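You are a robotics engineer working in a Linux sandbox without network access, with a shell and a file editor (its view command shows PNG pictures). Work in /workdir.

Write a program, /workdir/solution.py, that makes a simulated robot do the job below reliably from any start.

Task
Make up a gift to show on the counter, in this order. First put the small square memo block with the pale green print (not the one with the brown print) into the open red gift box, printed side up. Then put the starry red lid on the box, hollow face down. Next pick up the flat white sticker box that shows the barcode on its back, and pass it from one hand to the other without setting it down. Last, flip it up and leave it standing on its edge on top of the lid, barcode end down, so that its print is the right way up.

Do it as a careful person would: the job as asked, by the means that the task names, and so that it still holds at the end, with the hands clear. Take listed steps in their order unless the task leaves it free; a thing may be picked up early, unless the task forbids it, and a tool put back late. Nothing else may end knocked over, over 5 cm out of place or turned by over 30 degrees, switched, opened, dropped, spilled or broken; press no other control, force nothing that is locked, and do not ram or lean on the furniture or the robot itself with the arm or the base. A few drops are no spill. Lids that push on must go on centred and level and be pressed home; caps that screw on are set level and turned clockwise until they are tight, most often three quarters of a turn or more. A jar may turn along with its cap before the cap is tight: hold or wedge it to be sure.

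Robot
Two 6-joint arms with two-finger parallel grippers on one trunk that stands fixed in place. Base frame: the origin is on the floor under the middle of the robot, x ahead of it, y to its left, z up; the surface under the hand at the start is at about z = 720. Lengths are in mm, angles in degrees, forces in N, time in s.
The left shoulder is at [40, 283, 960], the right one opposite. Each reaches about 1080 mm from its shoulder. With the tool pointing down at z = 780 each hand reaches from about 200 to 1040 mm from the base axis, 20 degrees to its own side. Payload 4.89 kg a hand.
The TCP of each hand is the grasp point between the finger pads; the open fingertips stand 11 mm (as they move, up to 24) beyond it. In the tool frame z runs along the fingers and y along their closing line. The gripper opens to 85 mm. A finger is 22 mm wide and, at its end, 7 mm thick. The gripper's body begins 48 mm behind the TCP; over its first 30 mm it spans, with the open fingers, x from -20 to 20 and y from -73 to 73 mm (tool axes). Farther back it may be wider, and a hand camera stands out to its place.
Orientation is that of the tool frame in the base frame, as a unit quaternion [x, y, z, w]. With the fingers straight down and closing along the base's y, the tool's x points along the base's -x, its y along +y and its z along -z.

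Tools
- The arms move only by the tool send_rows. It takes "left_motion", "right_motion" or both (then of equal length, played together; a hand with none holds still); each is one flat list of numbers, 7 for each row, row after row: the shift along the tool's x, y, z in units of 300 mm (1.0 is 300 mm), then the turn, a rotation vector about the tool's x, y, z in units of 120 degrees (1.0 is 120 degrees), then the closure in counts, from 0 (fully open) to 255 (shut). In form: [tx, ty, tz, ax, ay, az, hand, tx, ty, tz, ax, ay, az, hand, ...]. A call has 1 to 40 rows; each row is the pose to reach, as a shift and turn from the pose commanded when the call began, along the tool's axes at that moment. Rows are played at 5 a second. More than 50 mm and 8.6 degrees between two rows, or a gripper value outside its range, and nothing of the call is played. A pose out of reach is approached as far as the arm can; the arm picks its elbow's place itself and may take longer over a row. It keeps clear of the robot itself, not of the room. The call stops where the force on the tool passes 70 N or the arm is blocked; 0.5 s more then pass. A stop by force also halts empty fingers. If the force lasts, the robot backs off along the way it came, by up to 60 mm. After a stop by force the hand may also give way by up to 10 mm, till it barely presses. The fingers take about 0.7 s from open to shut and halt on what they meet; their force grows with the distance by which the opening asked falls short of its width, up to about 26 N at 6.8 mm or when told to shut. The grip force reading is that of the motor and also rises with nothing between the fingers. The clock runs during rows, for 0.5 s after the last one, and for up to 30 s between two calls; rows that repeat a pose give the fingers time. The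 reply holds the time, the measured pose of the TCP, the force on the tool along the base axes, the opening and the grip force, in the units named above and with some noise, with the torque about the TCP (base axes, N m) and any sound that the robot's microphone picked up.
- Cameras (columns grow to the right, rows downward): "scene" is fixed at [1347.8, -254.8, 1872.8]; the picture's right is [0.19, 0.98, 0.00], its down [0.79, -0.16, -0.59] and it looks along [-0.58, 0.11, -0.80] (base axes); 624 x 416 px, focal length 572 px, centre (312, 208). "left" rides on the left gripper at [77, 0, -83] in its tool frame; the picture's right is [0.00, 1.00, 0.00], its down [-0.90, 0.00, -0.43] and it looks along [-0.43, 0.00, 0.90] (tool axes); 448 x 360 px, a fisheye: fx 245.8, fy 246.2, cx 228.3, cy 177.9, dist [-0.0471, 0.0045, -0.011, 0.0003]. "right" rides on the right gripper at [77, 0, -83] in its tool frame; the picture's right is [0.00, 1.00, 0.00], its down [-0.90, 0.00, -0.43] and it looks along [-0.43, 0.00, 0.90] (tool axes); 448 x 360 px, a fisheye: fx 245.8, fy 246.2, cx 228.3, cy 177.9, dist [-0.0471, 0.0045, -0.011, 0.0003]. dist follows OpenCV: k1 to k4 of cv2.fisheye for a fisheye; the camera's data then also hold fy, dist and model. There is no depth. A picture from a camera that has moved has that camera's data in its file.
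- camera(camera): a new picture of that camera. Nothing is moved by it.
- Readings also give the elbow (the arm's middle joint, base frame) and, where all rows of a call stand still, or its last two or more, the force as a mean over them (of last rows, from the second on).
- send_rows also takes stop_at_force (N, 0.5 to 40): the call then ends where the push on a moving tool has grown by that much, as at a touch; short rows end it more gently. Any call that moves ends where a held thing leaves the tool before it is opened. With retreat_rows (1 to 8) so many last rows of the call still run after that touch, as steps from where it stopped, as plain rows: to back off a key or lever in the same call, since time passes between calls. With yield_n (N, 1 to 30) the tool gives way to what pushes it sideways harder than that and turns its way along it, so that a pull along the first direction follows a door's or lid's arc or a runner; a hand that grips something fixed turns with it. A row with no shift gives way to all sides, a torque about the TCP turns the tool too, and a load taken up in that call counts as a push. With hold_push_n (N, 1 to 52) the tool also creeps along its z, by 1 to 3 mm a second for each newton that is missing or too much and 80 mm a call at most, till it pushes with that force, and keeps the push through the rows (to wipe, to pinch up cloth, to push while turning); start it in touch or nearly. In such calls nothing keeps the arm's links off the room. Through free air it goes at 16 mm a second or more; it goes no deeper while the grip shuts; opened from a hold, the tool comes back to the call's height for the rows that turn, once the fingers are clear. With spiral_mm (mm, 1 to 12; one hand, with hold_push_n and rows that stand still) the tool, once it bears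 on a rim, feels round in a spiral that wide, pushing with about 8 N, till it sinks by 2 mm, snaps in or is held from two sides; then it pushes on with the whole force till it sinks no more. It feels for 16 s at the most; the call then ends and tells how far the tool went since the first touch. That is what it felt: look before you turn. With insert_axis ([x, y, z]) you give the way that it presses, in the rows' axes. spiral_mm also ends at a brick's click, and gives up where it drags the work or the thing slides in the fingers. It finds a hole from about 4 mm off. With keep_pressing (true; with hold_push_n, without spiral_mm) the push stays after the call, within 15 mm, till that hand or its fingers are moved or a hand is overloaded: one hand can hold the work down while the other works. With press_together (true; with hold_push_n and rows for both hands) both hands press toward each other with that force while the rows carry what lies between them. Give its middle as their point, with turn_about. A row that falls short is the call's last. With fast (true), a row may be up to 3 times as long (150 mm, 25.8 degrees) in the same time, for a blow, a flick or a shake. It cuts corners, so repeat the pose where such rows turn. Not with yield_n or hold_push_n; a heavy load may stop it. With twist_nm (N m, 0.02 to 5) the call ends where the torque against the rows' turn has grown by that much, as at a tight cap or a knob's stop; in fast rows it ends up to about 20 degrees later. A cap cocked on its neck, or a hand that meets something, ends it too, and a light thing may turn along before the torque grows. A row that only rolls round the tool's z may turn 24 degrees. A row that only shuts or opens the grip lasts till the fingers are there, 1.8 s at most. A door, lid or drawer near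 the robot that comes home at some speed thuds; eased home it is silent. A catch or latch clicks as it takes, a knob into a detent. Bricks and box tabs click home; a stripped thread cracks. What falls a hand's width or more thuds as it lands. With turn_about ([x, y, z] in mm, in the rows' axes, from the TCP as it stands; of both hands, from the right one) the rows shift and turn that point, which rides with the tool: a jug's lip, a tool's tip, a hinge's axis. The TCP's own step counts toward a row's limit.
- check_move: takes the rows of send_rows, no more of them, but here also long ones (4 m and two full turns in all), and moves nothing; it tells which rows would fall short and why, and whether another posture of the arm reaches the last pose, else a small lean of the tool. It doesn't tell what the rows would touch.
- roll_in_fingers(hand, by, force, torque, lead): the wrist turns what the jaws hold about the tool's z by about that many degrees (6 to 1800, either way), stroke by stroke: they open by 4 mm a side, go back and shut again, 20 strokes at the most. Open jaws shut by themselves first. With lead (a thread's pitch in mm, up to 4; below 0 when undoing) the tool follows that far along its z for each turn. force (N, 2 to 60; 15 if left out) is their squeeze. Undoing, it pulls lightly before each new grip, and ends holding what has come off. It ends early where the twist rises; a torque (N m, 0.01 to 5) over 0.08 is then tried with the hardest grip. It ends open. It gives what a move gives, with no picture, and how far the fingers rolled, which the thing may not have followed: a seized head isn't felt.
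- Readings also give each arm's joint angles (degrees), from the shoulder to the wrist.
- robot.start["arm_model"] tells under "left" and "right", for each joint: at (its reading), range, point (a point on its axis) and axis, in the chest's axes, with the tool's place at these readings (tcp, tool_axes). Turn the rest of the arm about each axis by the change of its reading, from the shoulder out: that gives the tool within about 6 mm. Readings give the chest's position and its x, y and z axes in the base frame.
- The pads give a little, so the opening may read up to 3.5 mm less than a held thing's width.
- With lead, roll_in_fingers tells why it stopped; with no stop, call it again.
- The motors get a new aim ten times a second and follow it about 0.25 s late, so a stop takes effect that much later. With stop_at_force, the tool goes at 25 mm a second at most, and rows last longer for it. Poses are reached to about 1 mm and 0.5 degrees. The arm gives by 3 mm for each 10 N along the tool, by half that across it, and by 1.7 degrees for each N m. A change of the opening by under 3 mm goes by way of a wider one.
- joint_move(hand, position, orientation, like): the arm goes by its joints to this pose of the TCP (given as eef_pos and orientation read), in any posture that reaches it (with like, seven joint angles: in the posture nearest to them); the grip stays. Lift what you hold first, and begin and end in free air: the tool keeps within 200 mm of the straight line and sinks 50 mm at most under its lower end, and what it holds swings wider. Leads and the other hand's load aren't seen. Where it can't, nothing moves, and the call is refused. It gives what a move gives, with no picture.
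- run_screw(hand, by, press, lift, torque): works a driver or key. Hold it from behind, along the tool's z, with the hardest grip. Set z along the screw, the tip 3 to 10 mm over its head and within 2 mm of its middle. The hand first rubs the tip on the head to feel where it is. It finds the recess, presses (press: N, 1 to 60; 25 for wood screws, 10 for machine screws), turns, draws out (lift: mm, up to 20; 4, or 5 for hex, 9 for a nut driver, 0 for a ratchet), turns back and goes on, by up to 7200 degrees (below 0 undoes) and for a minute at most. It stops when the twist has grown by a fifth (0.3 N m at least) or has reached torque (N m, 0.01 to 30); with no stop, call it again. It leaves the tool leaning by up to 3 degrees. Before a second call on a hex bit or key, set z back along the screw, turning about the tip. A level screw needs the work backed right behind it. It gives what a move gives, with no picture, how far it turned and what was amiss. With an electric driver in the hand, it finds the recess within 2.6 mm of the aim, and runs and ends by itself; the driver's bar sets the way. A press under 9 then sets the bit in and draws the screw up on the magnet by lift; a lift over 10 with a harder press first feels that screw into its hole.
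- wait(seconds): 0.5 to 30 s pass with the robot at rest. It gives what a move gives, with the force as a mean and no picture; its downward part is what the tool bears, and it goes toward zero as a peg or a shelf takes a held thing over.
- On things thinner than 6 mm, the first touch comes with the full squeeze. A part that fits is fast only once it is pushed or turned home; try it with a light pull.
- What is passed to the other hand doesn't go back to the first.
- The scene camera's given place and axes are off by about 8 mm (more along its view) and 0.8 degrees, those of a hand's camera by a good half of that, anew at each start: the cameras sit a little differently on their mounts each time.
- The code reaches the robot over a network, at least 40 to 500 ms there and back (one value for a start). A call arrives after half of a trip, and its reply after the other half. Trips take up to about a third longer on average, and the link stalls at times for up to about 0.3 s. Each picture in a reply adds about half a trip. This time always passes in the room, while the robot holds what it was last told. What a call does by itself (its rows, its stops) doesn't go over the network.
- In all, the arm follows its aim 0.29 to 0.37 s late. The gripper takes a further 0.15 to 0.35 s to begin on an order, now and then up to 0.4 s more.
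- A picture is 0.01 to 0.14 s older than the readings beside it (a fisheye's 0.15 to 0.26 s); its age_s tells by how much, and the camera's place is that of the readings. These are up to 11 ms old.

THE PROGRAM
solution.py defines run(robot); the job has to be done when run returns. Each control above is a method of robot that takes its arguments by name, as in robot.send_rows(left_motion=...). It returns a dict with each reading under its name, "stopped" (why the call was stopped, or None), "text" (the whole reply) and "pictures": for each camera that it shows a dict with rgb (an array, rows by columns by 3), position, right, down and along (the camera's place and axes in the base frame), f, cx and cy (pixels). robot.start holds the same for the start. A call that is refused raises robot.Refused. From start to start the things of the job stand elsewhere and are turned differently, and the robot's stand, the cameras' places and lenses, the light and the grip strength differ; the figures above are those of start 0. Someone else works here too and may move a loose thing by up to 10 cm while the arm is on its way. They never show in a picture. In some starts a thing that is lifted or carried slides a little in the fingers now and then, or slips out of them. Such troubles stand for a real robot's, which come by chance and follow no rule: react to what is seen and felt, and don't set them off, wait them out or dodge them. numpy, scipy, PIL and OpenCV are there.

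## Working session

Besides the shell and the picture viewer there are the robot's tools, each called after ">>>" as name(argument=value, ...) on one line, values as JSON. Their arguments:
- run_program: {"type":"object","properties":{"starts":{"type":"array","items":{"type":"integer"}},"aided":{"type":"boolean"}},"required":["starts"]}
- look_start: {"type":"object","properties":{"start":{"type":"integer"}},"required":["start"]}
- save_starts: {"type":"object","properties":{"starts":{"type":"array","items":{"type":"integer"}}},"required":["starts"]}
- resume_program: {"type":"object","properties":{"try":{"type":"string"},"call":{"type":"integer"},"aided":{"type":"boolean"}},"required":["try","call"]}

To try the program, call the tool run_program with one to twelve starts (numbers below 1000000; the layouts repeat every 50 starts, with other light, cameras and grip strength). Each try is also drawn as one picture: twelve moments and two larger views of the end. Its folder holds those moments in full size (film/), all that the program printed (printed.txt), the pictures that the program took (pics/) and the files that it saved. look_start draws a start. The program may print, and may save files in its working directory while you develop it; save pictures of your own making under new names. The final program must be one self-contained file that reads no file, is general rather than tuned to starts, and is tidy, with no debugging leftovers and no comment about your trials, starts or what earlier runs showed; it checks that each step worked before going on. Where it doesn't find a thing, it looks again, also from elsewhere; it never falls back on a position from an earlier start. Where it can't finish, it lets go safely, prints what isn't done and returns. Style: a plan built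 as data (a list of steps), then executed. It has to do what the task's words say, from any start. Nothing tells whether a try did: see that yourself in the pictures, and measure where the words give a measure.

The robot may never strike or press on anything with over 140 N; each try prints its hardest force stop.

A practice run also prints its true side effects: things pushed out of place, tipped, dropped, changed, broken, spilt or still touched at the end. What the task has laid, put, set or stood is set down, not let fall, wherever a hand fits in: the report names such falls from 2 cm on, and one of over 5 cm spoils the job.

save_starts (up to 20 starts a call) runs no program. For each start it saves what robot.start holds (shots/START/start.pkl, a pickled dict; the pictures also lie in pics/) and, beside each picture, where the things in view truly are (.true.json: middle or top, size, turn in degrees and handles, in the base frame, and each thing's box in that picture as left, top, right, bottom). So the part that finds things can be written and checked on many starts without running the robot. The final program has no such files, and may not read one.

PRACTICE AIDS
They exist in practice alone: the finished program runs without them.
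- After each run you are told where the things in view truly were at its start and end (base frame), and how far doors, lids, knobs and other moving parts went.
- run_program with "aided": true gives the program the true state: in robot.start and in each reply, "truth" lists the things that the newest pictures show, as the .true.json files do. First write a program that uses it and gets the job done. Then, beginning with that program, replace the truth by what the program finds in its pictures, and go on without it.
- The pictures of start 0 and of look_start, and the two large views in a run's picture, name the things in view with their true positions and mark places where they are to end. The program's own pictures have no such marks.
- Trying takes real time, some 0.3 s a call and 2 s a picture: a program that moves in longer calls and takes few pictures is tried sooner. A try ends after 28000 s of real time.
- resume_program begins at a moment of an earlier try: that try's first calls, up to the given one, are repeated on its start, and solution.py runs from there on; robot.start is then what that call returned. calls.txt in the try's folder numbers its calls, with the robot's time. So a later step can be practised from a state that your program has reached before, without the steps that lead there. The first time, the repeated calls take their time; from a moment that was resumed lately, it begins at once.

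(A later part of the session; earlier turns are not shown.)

View /workdir/dev/v.png

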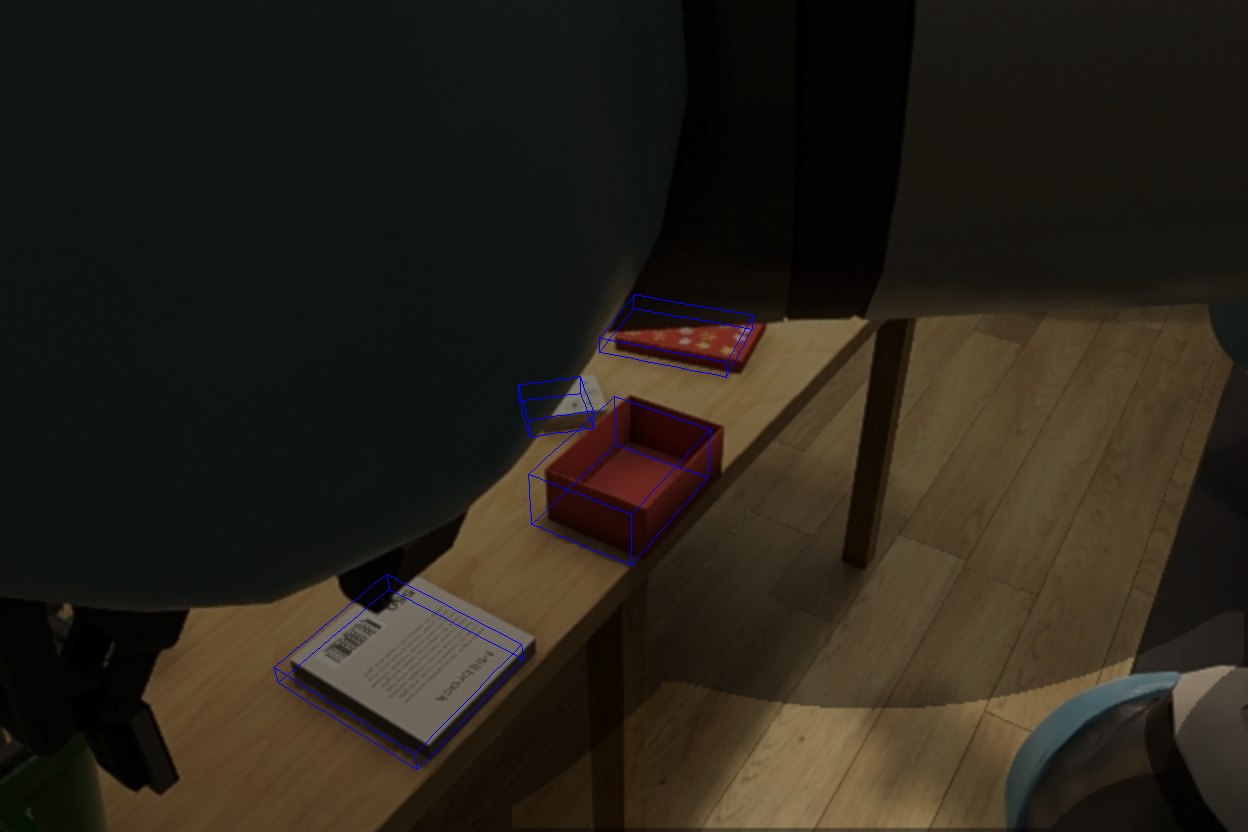

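```bash
cd /workdir; wc -l src/*.py solution.py; cat src/p1_geometry.py src/p2_vision.py
```

```text
   258 src/p1_geometry.py
   325 src/p2_vision.py
   145 src/p3_scene.py
   116 src/p4_arms.py
   119 src/p5_work.py
   304 src/p6_moves.py
   358 src/p7_worker.py
   536 src/p8_steps.py
  2230 solution.py
  4391 total
"""Makes up a gift on the counter with two arms.

The memo block goes into the gift box, the lid onto the box, and the sticker box is
passed from hand to hand and stood on the lid. The lid and the sticker box are wider
than a jaw: the lid is carried between both hands, and the sticker box is slid over the
counter's edge to be pinched there. Lengths are in mm, angles in degrees, forces in N.
"""
from dataclasses import dataclass, replace
from itertools import islice, product
from typing import Callable

import cv2
import numpy as np
from scipy import ndimage
from scipy.spatial.transform import Rotation

COUNTER = 720.0
MEMO, BOX, LID, GIFT, STICKER = "memo block", "gift box", "lid", "closed box", "sticker box"
RED = (BOX, LID, GIFT)
# A thing's frame lies in its middle, z through its upper face. The sticker box's z goes
# through its back and its x toward the barcode end.
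SIZE = {
    MEMO: np.array([70.0, 70.0, 22.0]),
    BOX: np.array([150.0, 110.0, 60.0]),
    LID: np.array([158.0, 118.0, 20.0]),
    GIFT: np.array([158.0, 118.0, 62.0]),
    STICKER: np.array([148.0, 125.0, 18.0]),
}
WALL = 2.0


class Trouble(Exception):
    """Something did not go as planned; the step may be tried again."""


class Slip(Trouble):
    """The robot felt something leave a hand."""


# ------------------------------------------------------------------------------ poses

X, Y, Z = np.eye(3)
DOWN = np.diag([-1.0, 1.0, -1.0])


def unit(v):
    return v / np.maximum(np.linalg.norm(v, axis=-1, keepdims=True), 1e-9)


def dot(a, b):
    return np.sum(a * b, axis=-1)


def turn(axis, degrees):
    return Rotation.from_rotvec(np.multiply.outer(np.radians(degrees), axis)).as_matrix()


UPRIGHT, OVERTURNED = np.eye(3), turn(X, 180)
ON_EDGE = [turn(axis, degrees) for degrees in (90, -90) for axis in (X, Y)]
RESTS = [UPRIGHT, OVERTURNED, *ON_EDGE]


def pose(position=(0, 0, 0), axes=np.eye(3)):
    position, axes = np.asarray(position, float), np.asarray(axes, float)
    T = np.zeros(np.broadcast_shapes(position.shape[:-1], axes.shape[:-2]) + (4, 4))
    T[..., :3, :3], T[..., :3, 3], T[..., 3, 3] = axes, position, 1.0
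    return T


def tool_pose(position, x, z):
    return pose(position, np.stack([x, np.cross(z, x), z], axis=-1))


def lying(name, x, y, yaw, on=COUNTER):
    return pose([x, y, on + SIZE[name][2] / 2], turn(Z, yaw))


def lies_on_counter(name, T):
    return abs(T[2, 2]) > 0.999 and place(T)[2] < COUNTER + SIZE[name][2] / 2 + 5


def place(T):
    return T[..., :3, 3]


def heading(T):
    return np.degrees(np.arctan2(T[..., 1, 0], T[..., 0, 0]))


def inverse(T):
    return np.linalg.inv(T)


def shifted(T, by):
    return pose(place(T) + by, T[..., :3, :3])


def backed(T, distance):
    return shifted(T, -distance * T[..., :3, 2])


def nudged(T, step):
    """T shifted (mm) and turned (degrees) along its own axes."""
    return T @ pose(step[:3], Rotation.from_rotvec(step[3:], degrees=True).as_matrix())


def carried(T, points):
    return points @ np.swapaxes(T[..., :3, :3], -1, -2) + T[..., None, :3, 3]


def apart(A, B):
    """Distance and angle between two poses."""
    angle = Rotation.from_matrix(A[:3, :3].T @ B[:3, :3]).magnitude()
    return np.linalg.norm(place(A) - place(B)), np.degrees(angle)


def between(A, B, shares):
    vector = Rotation.from_matrix(A[:3, :3].T @ B[:3, :3]).as_rotvec()
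    axes = A[:3, :3] @ Rotation.from_rotvec(np.multiply.outer(shares, vector)).as_matrix()
    return pose(place(A) + np.multiply.outer(shares, place(B) - place(A)), axes)


def wrapped(degrees, period=360.0):
    return (degrees + period / 2) % period - period / 2


# ------------------------------------------------------------------------------- arms

HANDS = ("left", "right")
OTHER = {"left": "right", "right": "left"}
MIRROR = {"left": np.array([1.0, 1.0, 1.0]), "right": np.array([1.0, -1.0, 1.0])}
SHOULDER = np.array([60.0, 420.0, 960.0])
UPPER_ARM, FOREARM, WRIST_SIDE, WRIST_LINK, HAND_LENGTH = 425.0, 392.0, 134.0, 100.0, 242.1
JOINT_LOW = np.array([-160.0, -80.0, 14.0, -55.0, 16.0, -172.0])
JOINT_HIGH = np.array([160.0, 106.0, 156.0, 271.0, 162.0, 172.0])
JAW = 85.0
CAMERA = np.array([77.0, 0.0, -83.0])


def arm_plane(swing):
    """The level directions along the left arm's plane and out of it."""
    c, s = np.cos(swing), np.sin(swing)
    return np.stack([c, -s, 0 * c], axis=-1), np.stack([s, c, 0 * c], axis=-1)


def joints(hand, T):
    """Joint angles for tool poses; out of reach the elbow comes out below zero."""
    m = MIRROR[hand]
    x, z = T[..., :3, 0] * m, T[..., :3, 2] * m
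    wrist = place(T) * m - HAND_LENGTH * z - SHOULDER
    radius = np.maximum(np.hypot(wrist[..., 0], wrist[..., 1]), WRIST_SIDE)
    swing = -np.arctan2(wrist[..., 1], wrist[..., 0]) - np.arcsin(WRIST_SIDE / radius)
    ahead, out = arm_plane(swing)
    link = unit(np.cross(z, out))
    end = wrist - WRIST_LINK * link
    u, h = dot(end, ahead), end[..., 2]
    cosine = (u * u + h * h - UPPER_ARM**2 - FOREARM**2) / (2 * UPPER_ARM * FOREARM)
    elbow = np.arccos(np.clip(cosine, -1, 1))
    lift = np.arctan2(u, h) - np.arctan2(FOREARM * np.sin(elbow), UPPER_ARM + FOREARM * np.cos(elbow))
    pitch = lift + elbow + np.pi / 2 - np.arctan2(dot(link, ahead), link[..., 2])
    pitch = (pitch + 1.3) % (2 * np.pi) - 1.3
    tilt = np.arccos(np.clip(-dot(z, out), -1, 1))
    roll = np.arctan2(dot(x, np.cross(z, link)), -dot(x, link))
    elbow = elbow - np.maximum(cosine - 1, 0)
    return np.degrees(np.stack([swing, lift, elbow, pitch, tilt, roll], axis=-1))


def joint_room(q):
    return np.minimum(q - JOINT_LOW, JOINT_HIGH - q).min(axis=-1)


def arm_frames(hand, q):
    """The tool's pose and balls (x, y, z, radius) that cover the arm with some to spare."""
    swing, lift, bend, pitch, tilt, roll = np.moveaxis(np.radians(q), -1, 0)
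    ahead, out = arm_plane(swing)

    def from_vertical(angle):
        return np.sin(angle)[..., None] * ahead + np.cos(angle)[..., None] * Z

    elbow = SHOULDER + UPPER_ARM * from_vertical(lift)
    end = elbow + FOREARM * from_vertical(lift + bend)
    link = from_vertical(lift + bend + np.pi / 2 - pitch)
    inner = end - WRIST_SIDE * out
    wrist = inner + WRIST_LINK * link
    z = -np.cos(tilt)[..., None] * out + np.sin(tilt)[..., None] * np.cross(out, link)
    x = -np.cos(roll)[..., None] * link + np.sin(roll)[..., None] * np.cross(z, link)
    limbs = [
        (SHOULDER - 138 * out, elbow - 138 * out, 6, 68),
        (elbow - 175 * out, elbow, 3, 74),
        (elbow, end, 8, 53),
        (end + 20 * out, inner, 4, 53),
        (inner - 22 * link, wrist, 4, 53),
        (wrist - 22 * z, wrist + 70 * z, 3, 53),
    ]
    m = MIRROR[hand]
    centres = np.stack([a + (b - a) * s for a, b, n, _ in limbs for s in np.linspace(0, 1, n)], axis=-2) * m
    radii = np.concatenate([np.full(n, float(r)) for _, _, n, r in limbs])
    return tool_pose((wrist + HAND_LENGTH * z) * m, x * m, z * m), with_radii(centres, radii)


def with_radii(centres, radii):
    return np.concatenate([centres, np.broadcast_to(radii, centres.shape[:-1])[..., None]], axis=-1)


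def moved_balls(T, balls):
    return with_radii(carried(T, balls[..., :3]), balls[..., 3])


def fingertip(opening):
    """How far the fingertips stand beyond the TCP."""
    return np.sqrt(57.15**2 - (opening / 2 - 5.9) ** 2) - 32.85


def gripper_balls(opening):
    h, t = np.asarray(opening) / 2, fingertip(opening)
    finger = [
        (7, h + 3.7, t - 4, 4), (7, h + 3.7, t - 13, 4), (6, h + 7, t - 24, 7), (6, h + 8, t - 37, 8),
        (3, h + 20, t - 52, 12), (13, h - 3, t - 47, 7), (3, h / 2 + 38, -72, 14), (5, 20, -72, 18),
    ]
    balls = [(sx * x, sy * y, z, r) for x, y, z, r in finger for sx in (-1, 1) for sy in (-1, 1)]
    balls += [(0, 0, -105, 40), (0, 0, -140, 42), (-45, 0, -115, 20), (50, 0, -110, 12), (74, 0, -92, 20)]
    return np.moveaxis(np.array([[value + 0 * h for value in ball] for ball in balls]), (0, 1), (-2, -1))


def thing_balls(name):
    """Balls that fill a flat thing."""
    a, b, r = SIZE[name] / 2
    xs, ys = (np.linspace(0.7 * r - s, s - 0.7 * r, int(s // 12) + 1) for s in (a, b))
    return np.array([(x, y, 0, r) for x in xs for y in ys])


GRIPPER, LONG_LINKS = slice(0, 37), slice(37, 54)


def body_balls(hand, q, opening):
    T, arm = arm_frames(hand, q)
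    return np.concatenate([moved_balls(T, gripper_balls(opening)), arm], axis=-2)


def room_between(a, b, wary=0.0):
    """The least gap between two sets of balls, in units of the gap to keep, which `wary` widens."""
    p, q = a[..., :3], b[..., :3]
    squares = dot(p, p)[..., :, None] + dot(q, q)[..., None, :] - 2 * p @ np.swapaxes(q, -1, -2)
    radii = a[..., :, None, 3] + b[..., None, :, 3]
    return ((np.sqrt(np.abs(squares)) - radii) / (4 + radii / 4 + wary)).min(axis=(-1, -2))


def distance_to_block(points, T, size):
    beyond = np.abs((points - place(T)) @ T[:3, :3]) - np.asarray(size) / 2
    return np.linalg.norm(np.maximum(beyond, 0), axis=-1) + np.minimum(beyond.max(axis=-1), 0)


def distance_to_thing(points, name, T):
    outside = distance_to_block(points, T, SIZE[name])
    if name != BOX:
        return outside
    hollow = distance_to_block(points, shifted(T, Z * (WALL + 100)), SIZE[BOX] + [-2 * WALL, -2 * WALL, 200])
    return np.maximum(outside, -hollow)


# --------------------------------------------------------------------------- pictures

FISHEYE_RIM = 0.97
FLAT = np.array([30.0, 30.0, 0.0, 0.0, 0.0, 20.0])
LOOSE = np.array([20.0, 20.0, 20.0, 12.0, 12.0, 12.0])
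MOUNT_SPREAD = np.array([4.0, 4.0, 4.0, 0.5, 0.5, 0.5])


def redness(rgb):
    r, g, b = np.moveaxis(rgb, -1, 0)
    return np.minimum(r - 2 * g + b, 2 * (r - g)) / (r + 15)


def paleness(rgb):
    return rgb[..., 2] / (rgb[..., :2].max(axis=-1) + 8)


class View:
    """One picture. `mounts` holds each camera's correction, `cover` the balls in its way."""

    def __init__(self, camera, picture, mounts, cover):
        self.camera, self.lens, self.mounts = camera, picture, mounts
        axes = np.stack([picture[k] for k in ("right", "down", "along")], axis=1)
        self.given = pose(picture["position"], Rotation.from_matrix(axes).as_matrix())
        self.rgb = np.asarray(picture["rgb"], np.float32)
        self.redness, self.paleness = redness(self.rgb), paleness(self.rgb)
        self.clear = self.uncovered(cover)

    def frame(self, mount=None):
        return nudged(self.given, self.mounts[self.camera] if mount is None else mount)

    def project(self, points, mount=None):
        """Pixels of points; those outside the lens's field land far off the picture."""
        T, lens = self.frame(mount), self.lens
        p = (points - place(T)) @ T[:3, :3]
        off = np.maximum(np.hypot(p[..., 0], p[..., 1]), 1e-9)
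        angle = np.minimum(np.arctan2(off, p[..., 2]), 1.4)
        if lens.get("model") == "fisheye":
            radius = angle * np.polyval([*lens["dist"][::-1], 1.0], np.minimum(angle, 1.1) ** 2)
        else:
            radius = np.tan(angle)
        scale = [lens["f"], lens.get("fy", lens["f"])]
        return p[..., :2] * (radius / off)[..., None] * scale + [lens["cx"], lens["cy"]]

    def uncovered(self, cover):
        lens, T = self.lens, self.frame()
        mask = np.ones(self.rgb.shape[:2], np.uint8)
        if lens.get("model") == "fisheye":
            rows, columns = np.indices(mask.shape)
            mask[np.hypot(columns - lens["cx"], rows - lens["cy"]) > FISHEYE_RIM * lens["f"] * 0.95] = 0
        rays = cover[:, :3] - place(T)
        ranges = np.linalg.norm(rays, axis=1)
        for pixel, ray, far, radius in zip(self.project(cover[:, :3]), rays, ranges, cover[:, 3]):
            if far > radius + 15 and ray @ T[:3, 2] > 0.3 * far:
                size = lens["f"] * np.arcsin(min((radius + 3) / far, 0.9)) + 2
                cv2.circle(mask, (int(pixel[0]), int(pixel[1])), int(size), 0, -1)
        mask[:2] = mask[-2:] = mask[:, :2] = mask[:, -2:] = 0
        return cv2.morphologyEx(mask, cv2.MORPH_OPEN, np.ones((11, 11), np.uint8)).astype(np.float32)

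    @staticmethod
    def read(image, pixels):
        """The image's values at a two-dimensional array of pixels."""
        return cv2.remap(image, pixels.astype(np.float32), None, cv2.INTER_LINEAR)


# ------------------------------------------------------------------ fitting the things


@dataclass
class Edges:
    """Points on a thing's edges (in its own frame) and where a picture shows them."""

    view: View
    points: np.ndarray
    normals: np.ndarray
    pixels: np.ndarray
    directions: np.ndarray
    sought: int

    def errors(self, T, mount=None):
        return dot(self.view.project(carried(T, self.points), mount) - self.pixels, self.normals)


def outline(name, eye, whole):
    """Points and directions along the thing's silhouette, or else its broad face's border."""
    half = SIZE[name] / 2
    points, directions = [np.zeros((0, 3))], [np.zeros((0, 3))]
    for along, first, second in ((0, 1, 2), (1, 0, 2), (2, 0, 1)):
        for s1, s2 in product((-1, 1), repeat=2):
            seen1, seen2 = s1 * eye[first] > half[first], s2 * eye[second] > half[second]
            if (seen1 != seen2) if whole else (seen2 and along != 2):
                p = np.zeros((int(half[along] // 3), 3))
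                p[:, along] = np.linspace(5 - half[along], half[along] - 5, len(p))
                p[:, first], p[:, second] = s1 * half[first], s2 * half[second]
                if name == GIFT:
                    p[p[:, 2] < half[2] - SIZE[LID][2], :2] *= SIZE[BOX][:2] / SIZE[LID][:2]
                points.append(p)
                directions.append(np.tile(np.eye(3)[along], (len(p), 1)))
    return np.concatenate(points), np.concatenate(directions)


def find_edges(view, name, T, reach):
    """Seeks the thing's edges within `reach` pixels of where the pose T puts them."""
    red = name in RED
    white = not red and T[2, 2] > 0.7
    points, directions = outline(name, carried(inverse(T), place(view.frame())[None])[0], not white)
    if not len(points):
        return Edges(view, points, np.zeros((0, 2)), np.zeros((0, 2)), directions, 0)
    pixels = view.project(carried(T, points))
    normals = unit(view.project(carried(T, points + directions)) - pixels)[:, ::-1] * [1, -1]
    inward = points * [0.9, 0.9, 1.0 if white else 0.9]
    normals *= np.sign(dot(normals, pixels - view.project(carried(T, inward))))[:, None]
    offsets = np.arange(-reach - 3, reach + 3.1, 0.5)
    lines = pixels[:, None] + offsets[:, None] * normals[:, None]
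    visible = view.read(view.clear, lines).min(axis=1) > 0.99
    colours = view.read(view.rgb, lines)
    steps = (colours[:, :-2] - colours[:, 2:])[:, 3:-3]
    fall, fitting = np.linalg.norm(steps, axis=-1), True
    if red:
        tone = view.read(view.redness, lines)
        inner, outer = tone[:, :-8], tone[:, 8:]
        fitting = (inner > 0.03) & (outer < np.minimum(inner - 0.06, 0.16))
        visible &= outer.min(axis=1) < 0.16
    elif white:
        fitting = (view.read(view.paleness, lines)[:, :-8] > 0.68) & (colours[:, :-8, 2] > 72)
        fall = steps[..., 2]
    offsets = offsets[4:-4]
    merit = np.where(fitting & (np.abs(offsets) <= reach), fall, 0) / (1 + (offsets / (1.5 * reach)) ** 2)
    best = np.clip(merit.argmax(axis=1), 2, len(offsets) - 3)
    rows = np.arange(len(best))
    window = best[:, None] + np.arange(-2, 3)
    weights = np.maximum(fall[rows[:, None], window] - 0.4 * fall[rows, best][:, None], 0) + 1e-9
    shift = (weights * offsets[window]).sum(axis=1) / weights.sum(axis=1)
    good = visible & (merit[rows, best] > 6.5)
    found = pixels + shift[:, None] * normals
    return Edges(view, points[good], normals[good], found[good], directions[good], int(visible.sum()))


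def robust_fit(errors, spread, scale):
    """The parameters, each about `spread` from zero, that make errors(parameters) small."""
    x, free = np.zeros(len(spread)), np.flatnonzero(spread)
    e = errors(x)
    slopes = np.stack([(errors(0.01 * np.eye(len(x))[i]) - e) / 0.01 for i in free], axis=1)
    for _ in range(6):
        weights = 1 / (1 + (e / scale) ** 2)
        prior = 1 / spread[free] ** 2
        normal = slopes.T @ (slopes * weights[:, None]) + np.diag(prior)
        x[free] -= np.linalg.solve(normal, slopes.T @ (weights * e) + prior * x[free])
        e = errors(x)
    return x


@dataclass
class Fit:
    """A pose and how the pictures bear it out.

    Of the outline's points that are in sight (`sought`), the share `support` lies on an
    edge; `firmness` counts these along whichever of its two main directions has fewer.
    """

    pose: np.ndarray
    support: float
    firmness: int
    sought: int

    @property
    def sure(self):
        return self.support > 0.68 and self.firmness >= 8

    @property
    def refuted(self):
        return self.support < 0.5 and self.sought > 25


def judge(views, name, T):
    slacks = [np.hypot(1.1, view.lens["f"] / np.linalg.norm(place(T) - place(view.frame()))) for view in views]
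    edges = [find_edges(view, name, T, round(slack) + 2) for view, slack in zip(views, slacks)]
    held = np.concatenate([e.directions[np.abs(e.errors(T)) < slack] for e, slack in zip(edges, slacks)])
    sought = sum(e.sought for e in edges)
    return Fit(T, len(held) / max(sought, 1), int(held.sum(axis=0)[:2].min()), sought)


def freedom(T):
    """How a thing at rest may be off its pose: along level ground, or any way if it leans."""
    up = np.abs(T[2, :3])
    return np.concatenate([30.0 * (up < 0.5), 20.0 * (up > 0.5)]) if up.max() > 0.9999 else LOOSE


def fit_thing(views, name, T, spread, reaches=(9, 5, 3, 2)):
    for reach in reaches:
        edges = [find_edges(view, name, T, reach) for view in views]

        def errors(step):
            return np.concatenate([e.errors(nudged(T, step)) for e in edges])

        T = nudged(T, robust_fit(errors, spread, reach / 4))
    return judge(views, name, T)


def calibrate(views, things, cameras, reaches):
    """Adjusts the cameras' mounts and the things' poses till all pictures agree."""
    mounts, names = views[0].mounts, list(things)
    spread = np.concatenate([np.tile(MOUNT_SPREAD, len(cameras)), np.tile(FLAT, len(names)), [1.0, 1.0]])
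    for reach in reaches:
        edges = [(name, find_edges(view, name, things[name], reach)) for name in names for view in views]

        def unpack(x):
            blocks = x[:-2].reshape(-1, 6)
            return ({c: mounts[c] + b for c, b in zip(cameras, blocks)},
                    {n: nudged(things[n], b) for n, b in zip(names, blocks[len(cameras):])})

        def errors(x):
            new_mounts, poses = unpack(x)
            bleed = {name: x[-1 if name in RED else -2] for name in names}
            drift = [new_mounts[c] / MOUNT_SPREAD for c in cameras]
            return np.concatenate(
                [e.errors(poses[n], new_mounts.get(e.view.camera)) + bleed[n] for n, e in edges] + drift)

        new_mounts, poses = unpack(robust_fit(errors, spread, reach / 4))
        mounts.update(new_mounts)
        things.update(poses)


# ------------------------------------------------------------------ finding the things

CELL = 4.0
AREA = (440.0, 1200.0, -700.0, 560.0)


def plan_grid(area, z, cell=CELL):
    x, y = np.meshgrid(np.arange(area[0], area[1], cell), np.arange(area[2], area[3], cell), indexing="ij")
    return np.stack([x, y, np.full_like(x, z)], axis=-1)


def plan_view(views, grid, image_of):
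    """The mean of the pictures as they fall on a level grid, and where any of them does."""
    total, weight = 0.0, 1e-6
    for view in views:
        pixels = view.project(grid)
        nearness = (400 / np.linalg.norm(grid - place(view.frame()), axis=-1)) ** 2
        share = view.read(view.clear, pixels) * nearness
        total, weight = total + share * view.read(image_of(view), pixels), weight + share
    return (total / weight).astype(np.float32), (weight > 0.02).astype(np.float32)


def oblong(size, yaw, grow):
    reach = int((np.hypot(*size[:2]) / 2 + 16) / CELL)
    cells = np.moveaxis(np.mgrid[-reach:reach + 1, -reach:reach + 1], 0, -1) * CELL
    beyond = (np.abs(cells @ turn(Z, yaw)[:2, :2]) - size[:2] / 2 - grow).max(axis=-1)
    return np.clip(0.5 - beyond / CELL, 0, 1).astype(np.float32)


@dataclass
class Bed:
    """Where a thing may rest: an area of a plane, and the thing's axes in that plane's frame."""

    ground: np.ndarray
    area: tuple
    rest: np.ndarray


OPEN_COUNTER = Bed(pose(COUNTER * Z), AREA, UPRIGHT)


def bed_under(name, T, reach=250.0):
    rest = max(RESTS, key=lambda rest: rest[2] @ T[2, :3])
    ground = backed(T @ pose(axes=rest.T), np.abs(rest[2]) @ SIZE[name] / 2)
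    return Bed(ground, (-reach, reach, -reach, reach), rest)


def beds_after_fall(name, others):
    """Every way in which a thing may have landed: on the counter, on another thing or against it."""
    near = (-170.0, 170.0, -170.0, 170.0)
    beds = [replace(OPEN_COUNTER, rest=rest) for rest in RESTS[:4]]
    for other, T in others.items():
        height = place(T)[2] + SIZE[other][2] / 2 - COUNTER
        top = pose([*place(T)[:2], COUNTER + height], turn(Z, heading(T)))
        beds += [Bed(top, near, rest) for rest in RESTS[:4]]
        for side, slope, rest in product(range(0, 360, 90), (15, 27, 40, 55, 72), RESTS[:2]):
            if 0.4 < height / np.sin(np.radians(slope)) / SIZE[name][0] < 1.15:
                out = turn(Z, side) @ X
                beds.append(Bed(top @ pose(out * SIZE[other] / 2, turn(Z, side) @ turn(Y, slope)), near, rest))
    return beds


def rough_places(views, name, bed, count=5):
    """Scores and poses where an oblong of the thing's size and colour stands out on the bed."""
    size = np.abs(bed.rest) @ SIZE[name]
    grid = plan_grid(bed.area, size[2])
    plan, seen = plan_view(views, carried(bed.ground, grid), lambda view: (
        np.clip((view.redness - 0.02) * 7, 0, 1) if name in RED
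        else np.clip((view.paleness - 0.6) * 3, 0, 1) * np.clip(view.rgb[..., 2] / 100 - 0.3, 0, 1)))

    def mean(kernel):
        shown, total = (cv2.filter2D(m, -1, kernel, borderType=cv2.BORDER_CONSTANT) for m in (seen, plan * seen))
        return total / np.maximum(shown, 0.6 * kernel.sum() + 0.01)

    yaws = np.arange(0, 90 if size[0] == size[1] else 180, 5)
    scores = np.stack([mean(oblong(size, yaw, -1) - oblong(size, yaw, -17))
                       - mean(oblong(size, yaw, 12) - oblong(size, yaw, 2))
                       + 0.3 * mean(oblong(size, yaw, -17)) for yaw in yaws])
    best, found = scores.max(axis=0), []
    while len(found) < count and best.max() > 0.2:
        i, j = np.unravel_index(best.argmax(), best.shape)
        axes = turn(Z, yaws[scores[:, i, j].argmax()]) @ bed.rest
        found.append((best[i, j], bed.ground @ pose(grid[i, j] * [1, 1, 0.5], axes)))
        best[np.linalg.norm(grid - grid[i, j], axis=-1) < 0.7 * SIZE[name][1]] = 0
    return found


def faces_of(views, name, T, margin=5):
    """The face on T's z axis, a pixel to the mm, from the sharpest pictures that show it."""
    a, b, c = SIZE[name] / 2
    grid, faces = plan_grid((margin - a, a - margin, margin - b, b - margin), c, 1.0), []
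    for view in views:
        eye = carried(inverse(T), place(view.frame())[None])[0]
        pixels = view.project(carried(T, grid))
        shown = view.read(view.clear, pixels) > 0.99
        if shown.mean() > 0.7 and unit(eye)[2] > 0.25:
            face = view.read(view.rgb, pixels)
            face[~shown] = np.median(face[shown], axis=0)
            faces.append((shown.mean() ** 4 * view.lens["f"] ** 2 * eye[2] / np.linalg.norm(eye) ** 3, face))
    return [face for _, face in sorted(faces, key=lambda pair: -pair[0])[:3]]
```

```bash
cd /workdir; cat src/p3_scene.py src/p4_arms.py
```

```text
def against_paper(face):
    return face / np.maximum(cv2.morphologyEx(face, cv2.MORPH_CLOSE, np.ones((25, 25), np.uint8)), 1)


def starriness(views, name, T):
    """The share of a lid's top that small bright spots take."""
    spots = [cv2.morphologyEx(face[..., 1], cv2.MORPH_TOPHAT, np.ones((21, 21), np.uint8)) > 35
             for face in faces_of(views, name, T, margin=14)]
    return max([0.0] + [mask.mean() for mask in spots])


def darkest_ink(views, T):
    """How dark the darkest print on a memo block's top is, and how far toward brown."""
    inks = [(1.0, 1.0, 1.0)]
    for face in faces_of(views, MEMO, T):
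        tones = against_paper(face).reshape(-1, 3)
        inks.append(tones[np.argsort(tones[:, :2].sum(axis=1))[:40]].mean(axis=0))
    r, g, _ = np.mean(inks, axis=0)
    return 1 - g, (r - g) / (1.01 - g)


def barcode_ahead(views, T):
    """Above zero if the sticker box's barcode lies toward T's x, below if the other way."""
    ahead = behind = 0.0
    for face in faces_of(views, STICKER, T):
        ink = 1 - against_paper(face[..., 1])
        ahead, behind = ahead + ink[107:127, 63:103].mean(), behind + ink[::-1, ::-1][107:127, 63:103].mean()
    return (ahead - behind) / (ahead + behind + 0.04)


def panel_ahead(views, T):
    """As barcode_ahead for the sticker box's gaudy front, told by the side of its red panel; else zero."""
    for face in faces_of(views, STICKER, T)[:1]:
        tones = redness(cv2.GaussianBlur(face, (0, 0), 2.5))
        if (tones - cv2.GaussianBlur(tones, (0, 0), 9)).std() > 0.032:
            return 4 * (tones[28:-28, -35:].mean() - tones[28:-28, :35].mean())
    return 0.0


def as_printed(views, name, T):
    """T turned to agree with the thing's print, or None if the print is not that thing's."""
    if name in RED:
        return T if name == BOX or starriness(views, name, T) > 0.07 else None
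    sides = sorted([T, T @ pose(axes=OVERTURNED)], key=lambda side: -side[2, 2])
    for side, behind in (sides, sides[::-1]):
        if name == MEMO:
            darkness, brownness = darkest_ink(views, side)
            if darkness > 0.03:
                return side if brownness < 0.07 else None
            continue
        for facing, ahead in ((behind, panel_ahead(views, side)), (side, barcode_ahead(views, side))):
            if abs(ahead) > 0.15:
                return facing @ pose(axes=turn(Z, 180 * (ahead < 0)))
    blank = name == MEMO and T[2, 2] < 0.7 and [side for side in sides[::-1] if not faces_of(views, MEMO, side)]
    return blank[0] if blank else None


def counter_edge(views):
    """The counter's near edge: its x on the base's y = 0 line and its slope."""
    grid = plan_grid((380, 760, -450, 350), COUNTER, 2.0)
    bright, seen = plan_view(views, grid, lambda v: np.log(v.rgb[..., 0] + 20))
    step = np.clip(bright[4:] - bright[:-4], -0.3, 0.3) * seen[4:] * seen[:-4]
    ys = grid[0, :, 1]
    best = (-np.inf, 0.0, 0.0)
    for slope in np.tan(np.radians(np.arange(-12, 12.1, 0.5))):
        rows = np.arange(len(step))[:, None] + slope * ys / 2
        lines = ndimage.map_coordinates(step, [rows, np.indices(rows.shape)[1]], order=1).mean(axis=1)
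        lines = ndimage.gaussian_filter1d(lines, 1.0)
        best = max(best, (lines.max(), grid[lines.argmax() + 2, 0, 0], slope))
    if best[0] < 0.08:
        raise Trouble("the counter's edge is not seen")
    return pose([best[1], 0, COUNTER], turn(Z, -np.degrees(np.arctan(best[2]))))


# ------------------------------------------------------------------------- the clutter


def spread_by(mask, pixels):
    return cv2.dilate(mask.astype(np.uint8), np.ones((pixels, pixels), np.uint8)) > 0


def open_ground(view, things, edge):
    """For each pixel, the height down to which its ray is known to be free."""
    r, g, b = np.moveaxis(view.rgb, -1, 0)
    wooden = (r > 0.9 * g) & (b < 0.96 * g) & (g > 40) & (view.redness < 0.12) & (view.clear > 0)
    shade = 125 * np.log(cv2.GaussianBlur(view.rgb, (0, 0), 0.8) + 30)
    slopes = [np.int16(cv2.Sobel(shade, -1, *order)) for order in ((1, 0), (0, 1))]
    smooth = wooden & ~spread_by(cv2.Canny(*slopes, 20, 50, L2gradient=True), 3)
    patches, count = ndimage.label(ndimage.binary_opening(smooth, np.ones((3, 3))))
    cells = view.read(patches.astype(np.float32), np.round(view.project(plan_grid(AREA, COUNTER, 8.0))))
    areas = np.bincount(cells.astype(int).ravel(), minlength=count + 1) * 8.0**2
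    bare = spread_by((areas > 180.0**2)[patches] & (patches > 0), 5)

    floor = np.zeros(np.add(bare.shape, 2), bool)
    pixels = np.round(view.project(carried(edge, plan_grid((-500, 10, -900, 900), 0, 3.0)))).astype(int)
    floor[tuple(np.clip(pixels[..., ::-1] + 1, 0, np.add(bare.shape, 1)).T)] = True
    bare |= spread_by(floor[1:-1, 1:-1], 5) & wooden

    ground = np.where(bare, COUNTER, np.inf).astype(np.float32)
    for name, T in things.items():
        rim = carried(T, np.array(list(product((-0.53, 0, 0.53), repeat=3))) * SIZE[name])
        mask = cv2.fillConvexPoly(np.zeros_like(view.clear), cv2.convexHull(np.int32(view.project(rim))), 1)
        inside = mask * view.clear > 0
        ground[inside] = np.minimum(ground[inside], rim[:, 2].max())
    return cv2.morphologyEx(ground, cv2.MORPH_OPEN, np.ones((5, 5), np.uint8))


class Clutter:
    """Whatever else stands on the counter: the space through which no picture sees it bare."""

    EXTENT = (440.0, 1200.0, -780.0, 780.0)
    VOXEL = 7.0
    HEIGHT = 290.0
    OVERHANG = 0.2

    def __init__(self, views, things, edge):
        grounds = [open_ground(view, things, edge) for view in views]

        def free_rays(grid):
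            return sum(cv2.remap(ground, np.float32(view.project(grid)), None, cv2.INTER_NEAREST,
                                 borderValue=np.inf) <= grid[..., 2] for view, ground in zip(views, grounds))

        base = plan_grid(self.EXTENT, COUNTER + 10, self.VOXEL)
        rays = sum(view.read(view.clear, view.project(base)) for view in views)
        feet = (free_rays(base) <= 0.25 * rays) & (carried(inverse(edge), base)[..., 0] > 0)
        for name, T in things.items():
            feet &= (np.abs(carried(inverse(T), base)[..., :2]) > SIZE[name][:2] / 2 + 8).any(axis=-1)
        feet = ndimage.binary_opening(feet, np.ones((3, 3)))
        aside = ndimage.distance_transform_edt(~feet) * self.VOXEL
        layers = [feet] + [(free_rays(base + Z * rise) == 0) & (aside <= self.OVERHANG * rise)
                           for rise in np.arange(self.VOXEL, self.HEIGHT, self.VOXEL)]
        full = np.stack(layers + [np.zeros_like(feet)] * 12, axis=-1)
        labels, _ = ndimage.label(full)
        full &= np.isin(labels, labels[..., 0])
        self.origin = base[0, 0]
        self.field = self.VOXEL * np.float32(np.where(
            full, 0.5 - ndimage.distance_transform_edt(full), ndimage.distance_transform_edt(~full) - 0.5))

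    def distance(self, points):
        index = (points - self.origin) / self.VOXEL
        inside = np.clip(index, 0, np.array(self.field.shape) - 1)
        distance = ndimage.map_coordinates(self.field, np.moveaxis(inside, -1, 0), order=1)
        return np.where(distance > 0, np.hypot(distance, self.VOXEL * np.linalg.norm(index - inside, axis=-1)), distance)


# ------------------------------------------------------------------------------ motion

CAMERAS = (*HANDS, "scene")
MOST_ROWS = 40
FINE = np.linspace(0, 1, 600)


def paced(paths, mm, degrees):
    """Rows along finely sampled paths, at most `mm` and `degrees` apart, easing in and out."""
    strides = []
    for path in paths.values():
        turns = Rotation.from_matrix(np.swapaxes(path[:-1, :3, :3], 1, 2) @ path[1:, :3, :3]).magnitude()
        strides += [np.linalg.norm(np.diff(place(path), axis=0), axis=1) / mm, np.degrees(turns) / degrees]
    progress = np.concatenate([[0], np.cumsum(np.max(strides, axis=0) + 1e-9)])
    rows = np.arange(1, int(progress[-1]) + 4)
    reached = np.cumsum(np.minimum(np.minimum(rows, rows[::-1]), 3))
    picks = np.searchsorted(progress, progress[-1] * reached / reached[-1]).clip(0, len(progress) - 1)
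    return {hand: path[picks] for hand, path in paths.items()}


class Arms:
    """The robot's arms and cameras, driven in the base frame."""

    def __init__(self, robot):
        self.robot, self.reading = robot, robot.start
        self.asked = dict.fromkeys(HANDS, JAW)
        self.mounts = {camera: np.zeros(6) for camera in CAMERAS}

    def tool(self, hand):
        axes = Rotation.from_quat(self.reading[f"{hand}_orientation"]).as_matrix()
        return pose(self.reading[f"{hand}_eef_pos"], axes)

    def opening(self, hand):
        return float(np.clip(self.reading[f"{hand}_gripper_width"], 0, JAW))

    def force(self, hand):
        return np.array(self.reading.get(f"{hand}_mean force", self.reading[f"{hand}_contact_force"]))

    def wrench(self, about):
        """The force on both tools together, and its moment (N mm) about a point."""
        self.reading = self.robot.wait(seconds=0.6)
        moments = [1000 * np.array(self.reading[f"{hand}_moment"])
                   + np.cross(place(self.tool(hand)) - about, self.force(hand)) for hand in HANDS]
        return np.concatenate([sum(self.force(hand) for hand in HANDS), sum(moments)])

    def balls(self, hand):
        return body_balls(hand, joints(hand, self.tool(hand)), self.opening(hand))

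    def rows(self, hand, base, path):
        steps = inverse(base) @ path
        turns = Rotation.from_matrix(steps[:, :3, :3]).as_rotvec(degrees=True)
        for before, vector in zip(turns, turns[1:]):
            if before @ vector < -90**2:
                vector -= 360 * unit(vector)
        closure = np.full(len(path), round(3 * (JAW - self.asked[hand])))
        return {f"{hand}_motion": np.column_stack([place(steps) / 300, turns / 120, closure]).ravel().tolist()}

    def can_follow(self, hand, path):
        """Whether the robot itself expects to keep clear of its body all along the path."""
        picks = np.linspace(0, len(path) - 1, min(len(path), MOST_ROWS)).round().astype(int)
        try:
            return "would meet" not in self.robot.check_move(**self.rows(hand, self.tool(hand), path[picks]))["text"]
        except self.robot.Refused:
            return False

    def play(self, paths, **options):
        """Plays rows of tool poses. Tells whether they ended at the touch that was asked for."""
        bases = {hand: self.tool(hand) for hand in paths}
        for first in range(0, len(next(iter(paths.values()))), MOST_ROWS):
            motions = {}
            for hand, path in paths.items():
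                part = path[first:first + MOST_ROWS]
                motions.update(self.rows(hand, bases[hand], part))
                bases[hand] = part[-1]
            self.reading = self.robot.send_rows(**motions, **options)
            reason = self.reading["stopped"]
            if reason and "stop_at_force" in options and "as was asked" in reason:
                return True
            if reason:
                raise (Slip if "left the tool" in reason else Trouble)(reason)
        return False

    def move(self, goals, mm=40.0, degrees=7.5, **options):
        """Moves in straight lines, `mm` a row at most."""
        paths = {hand: between(self.tool(hand), goal, FINE) for hand, goal in goals.items()}
        return self.play(paced(paths, mm, degrees), **options)

    def follow(self, hand, route, strides, **options):
        """Moves along the poses of a route, at each of them by its stride a row."""
        shares = np.linspace(0, 1, 20)
        path = np.concatenate([between(A, B, shares) for A, B in zip(route, route[1:])])
        mm = np.repeat(strides[1:], len(shares))[1:]
        return self.play(paced({hand: path}, mm, np.minimum(mm / 4, 7.5)), **options)

    def move_off(self, goals, mm):
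        """Moves empty hands off something that they touch."""
        try:
            self.move(goals, mm)
        except Slip:
            self.move(goals, mm)

    def stay(self, hands, rows, **options):
        self.play({hand: np.repeat(self.tool(hand)[None], rows, axis=0) for hand in hands}, **options)

    def grip(self, hand, opening):
        self.asked[hand] = opening
        self.stay([hand], 1)

    def look(self, cameras, cover=()):
        """New pictures; `cover` is what else but the arms may be in the way."""
        self.reading = self.robot.wait(seconds=0.5)
        cover = np.concatenate([self.balls(hand) for hand in HANDS] + list(cover))
        return [View(camera, self.robot.camera(camera=camera)["pictures"][camera], self.mounts, cover)
                for camera in cameras]
```

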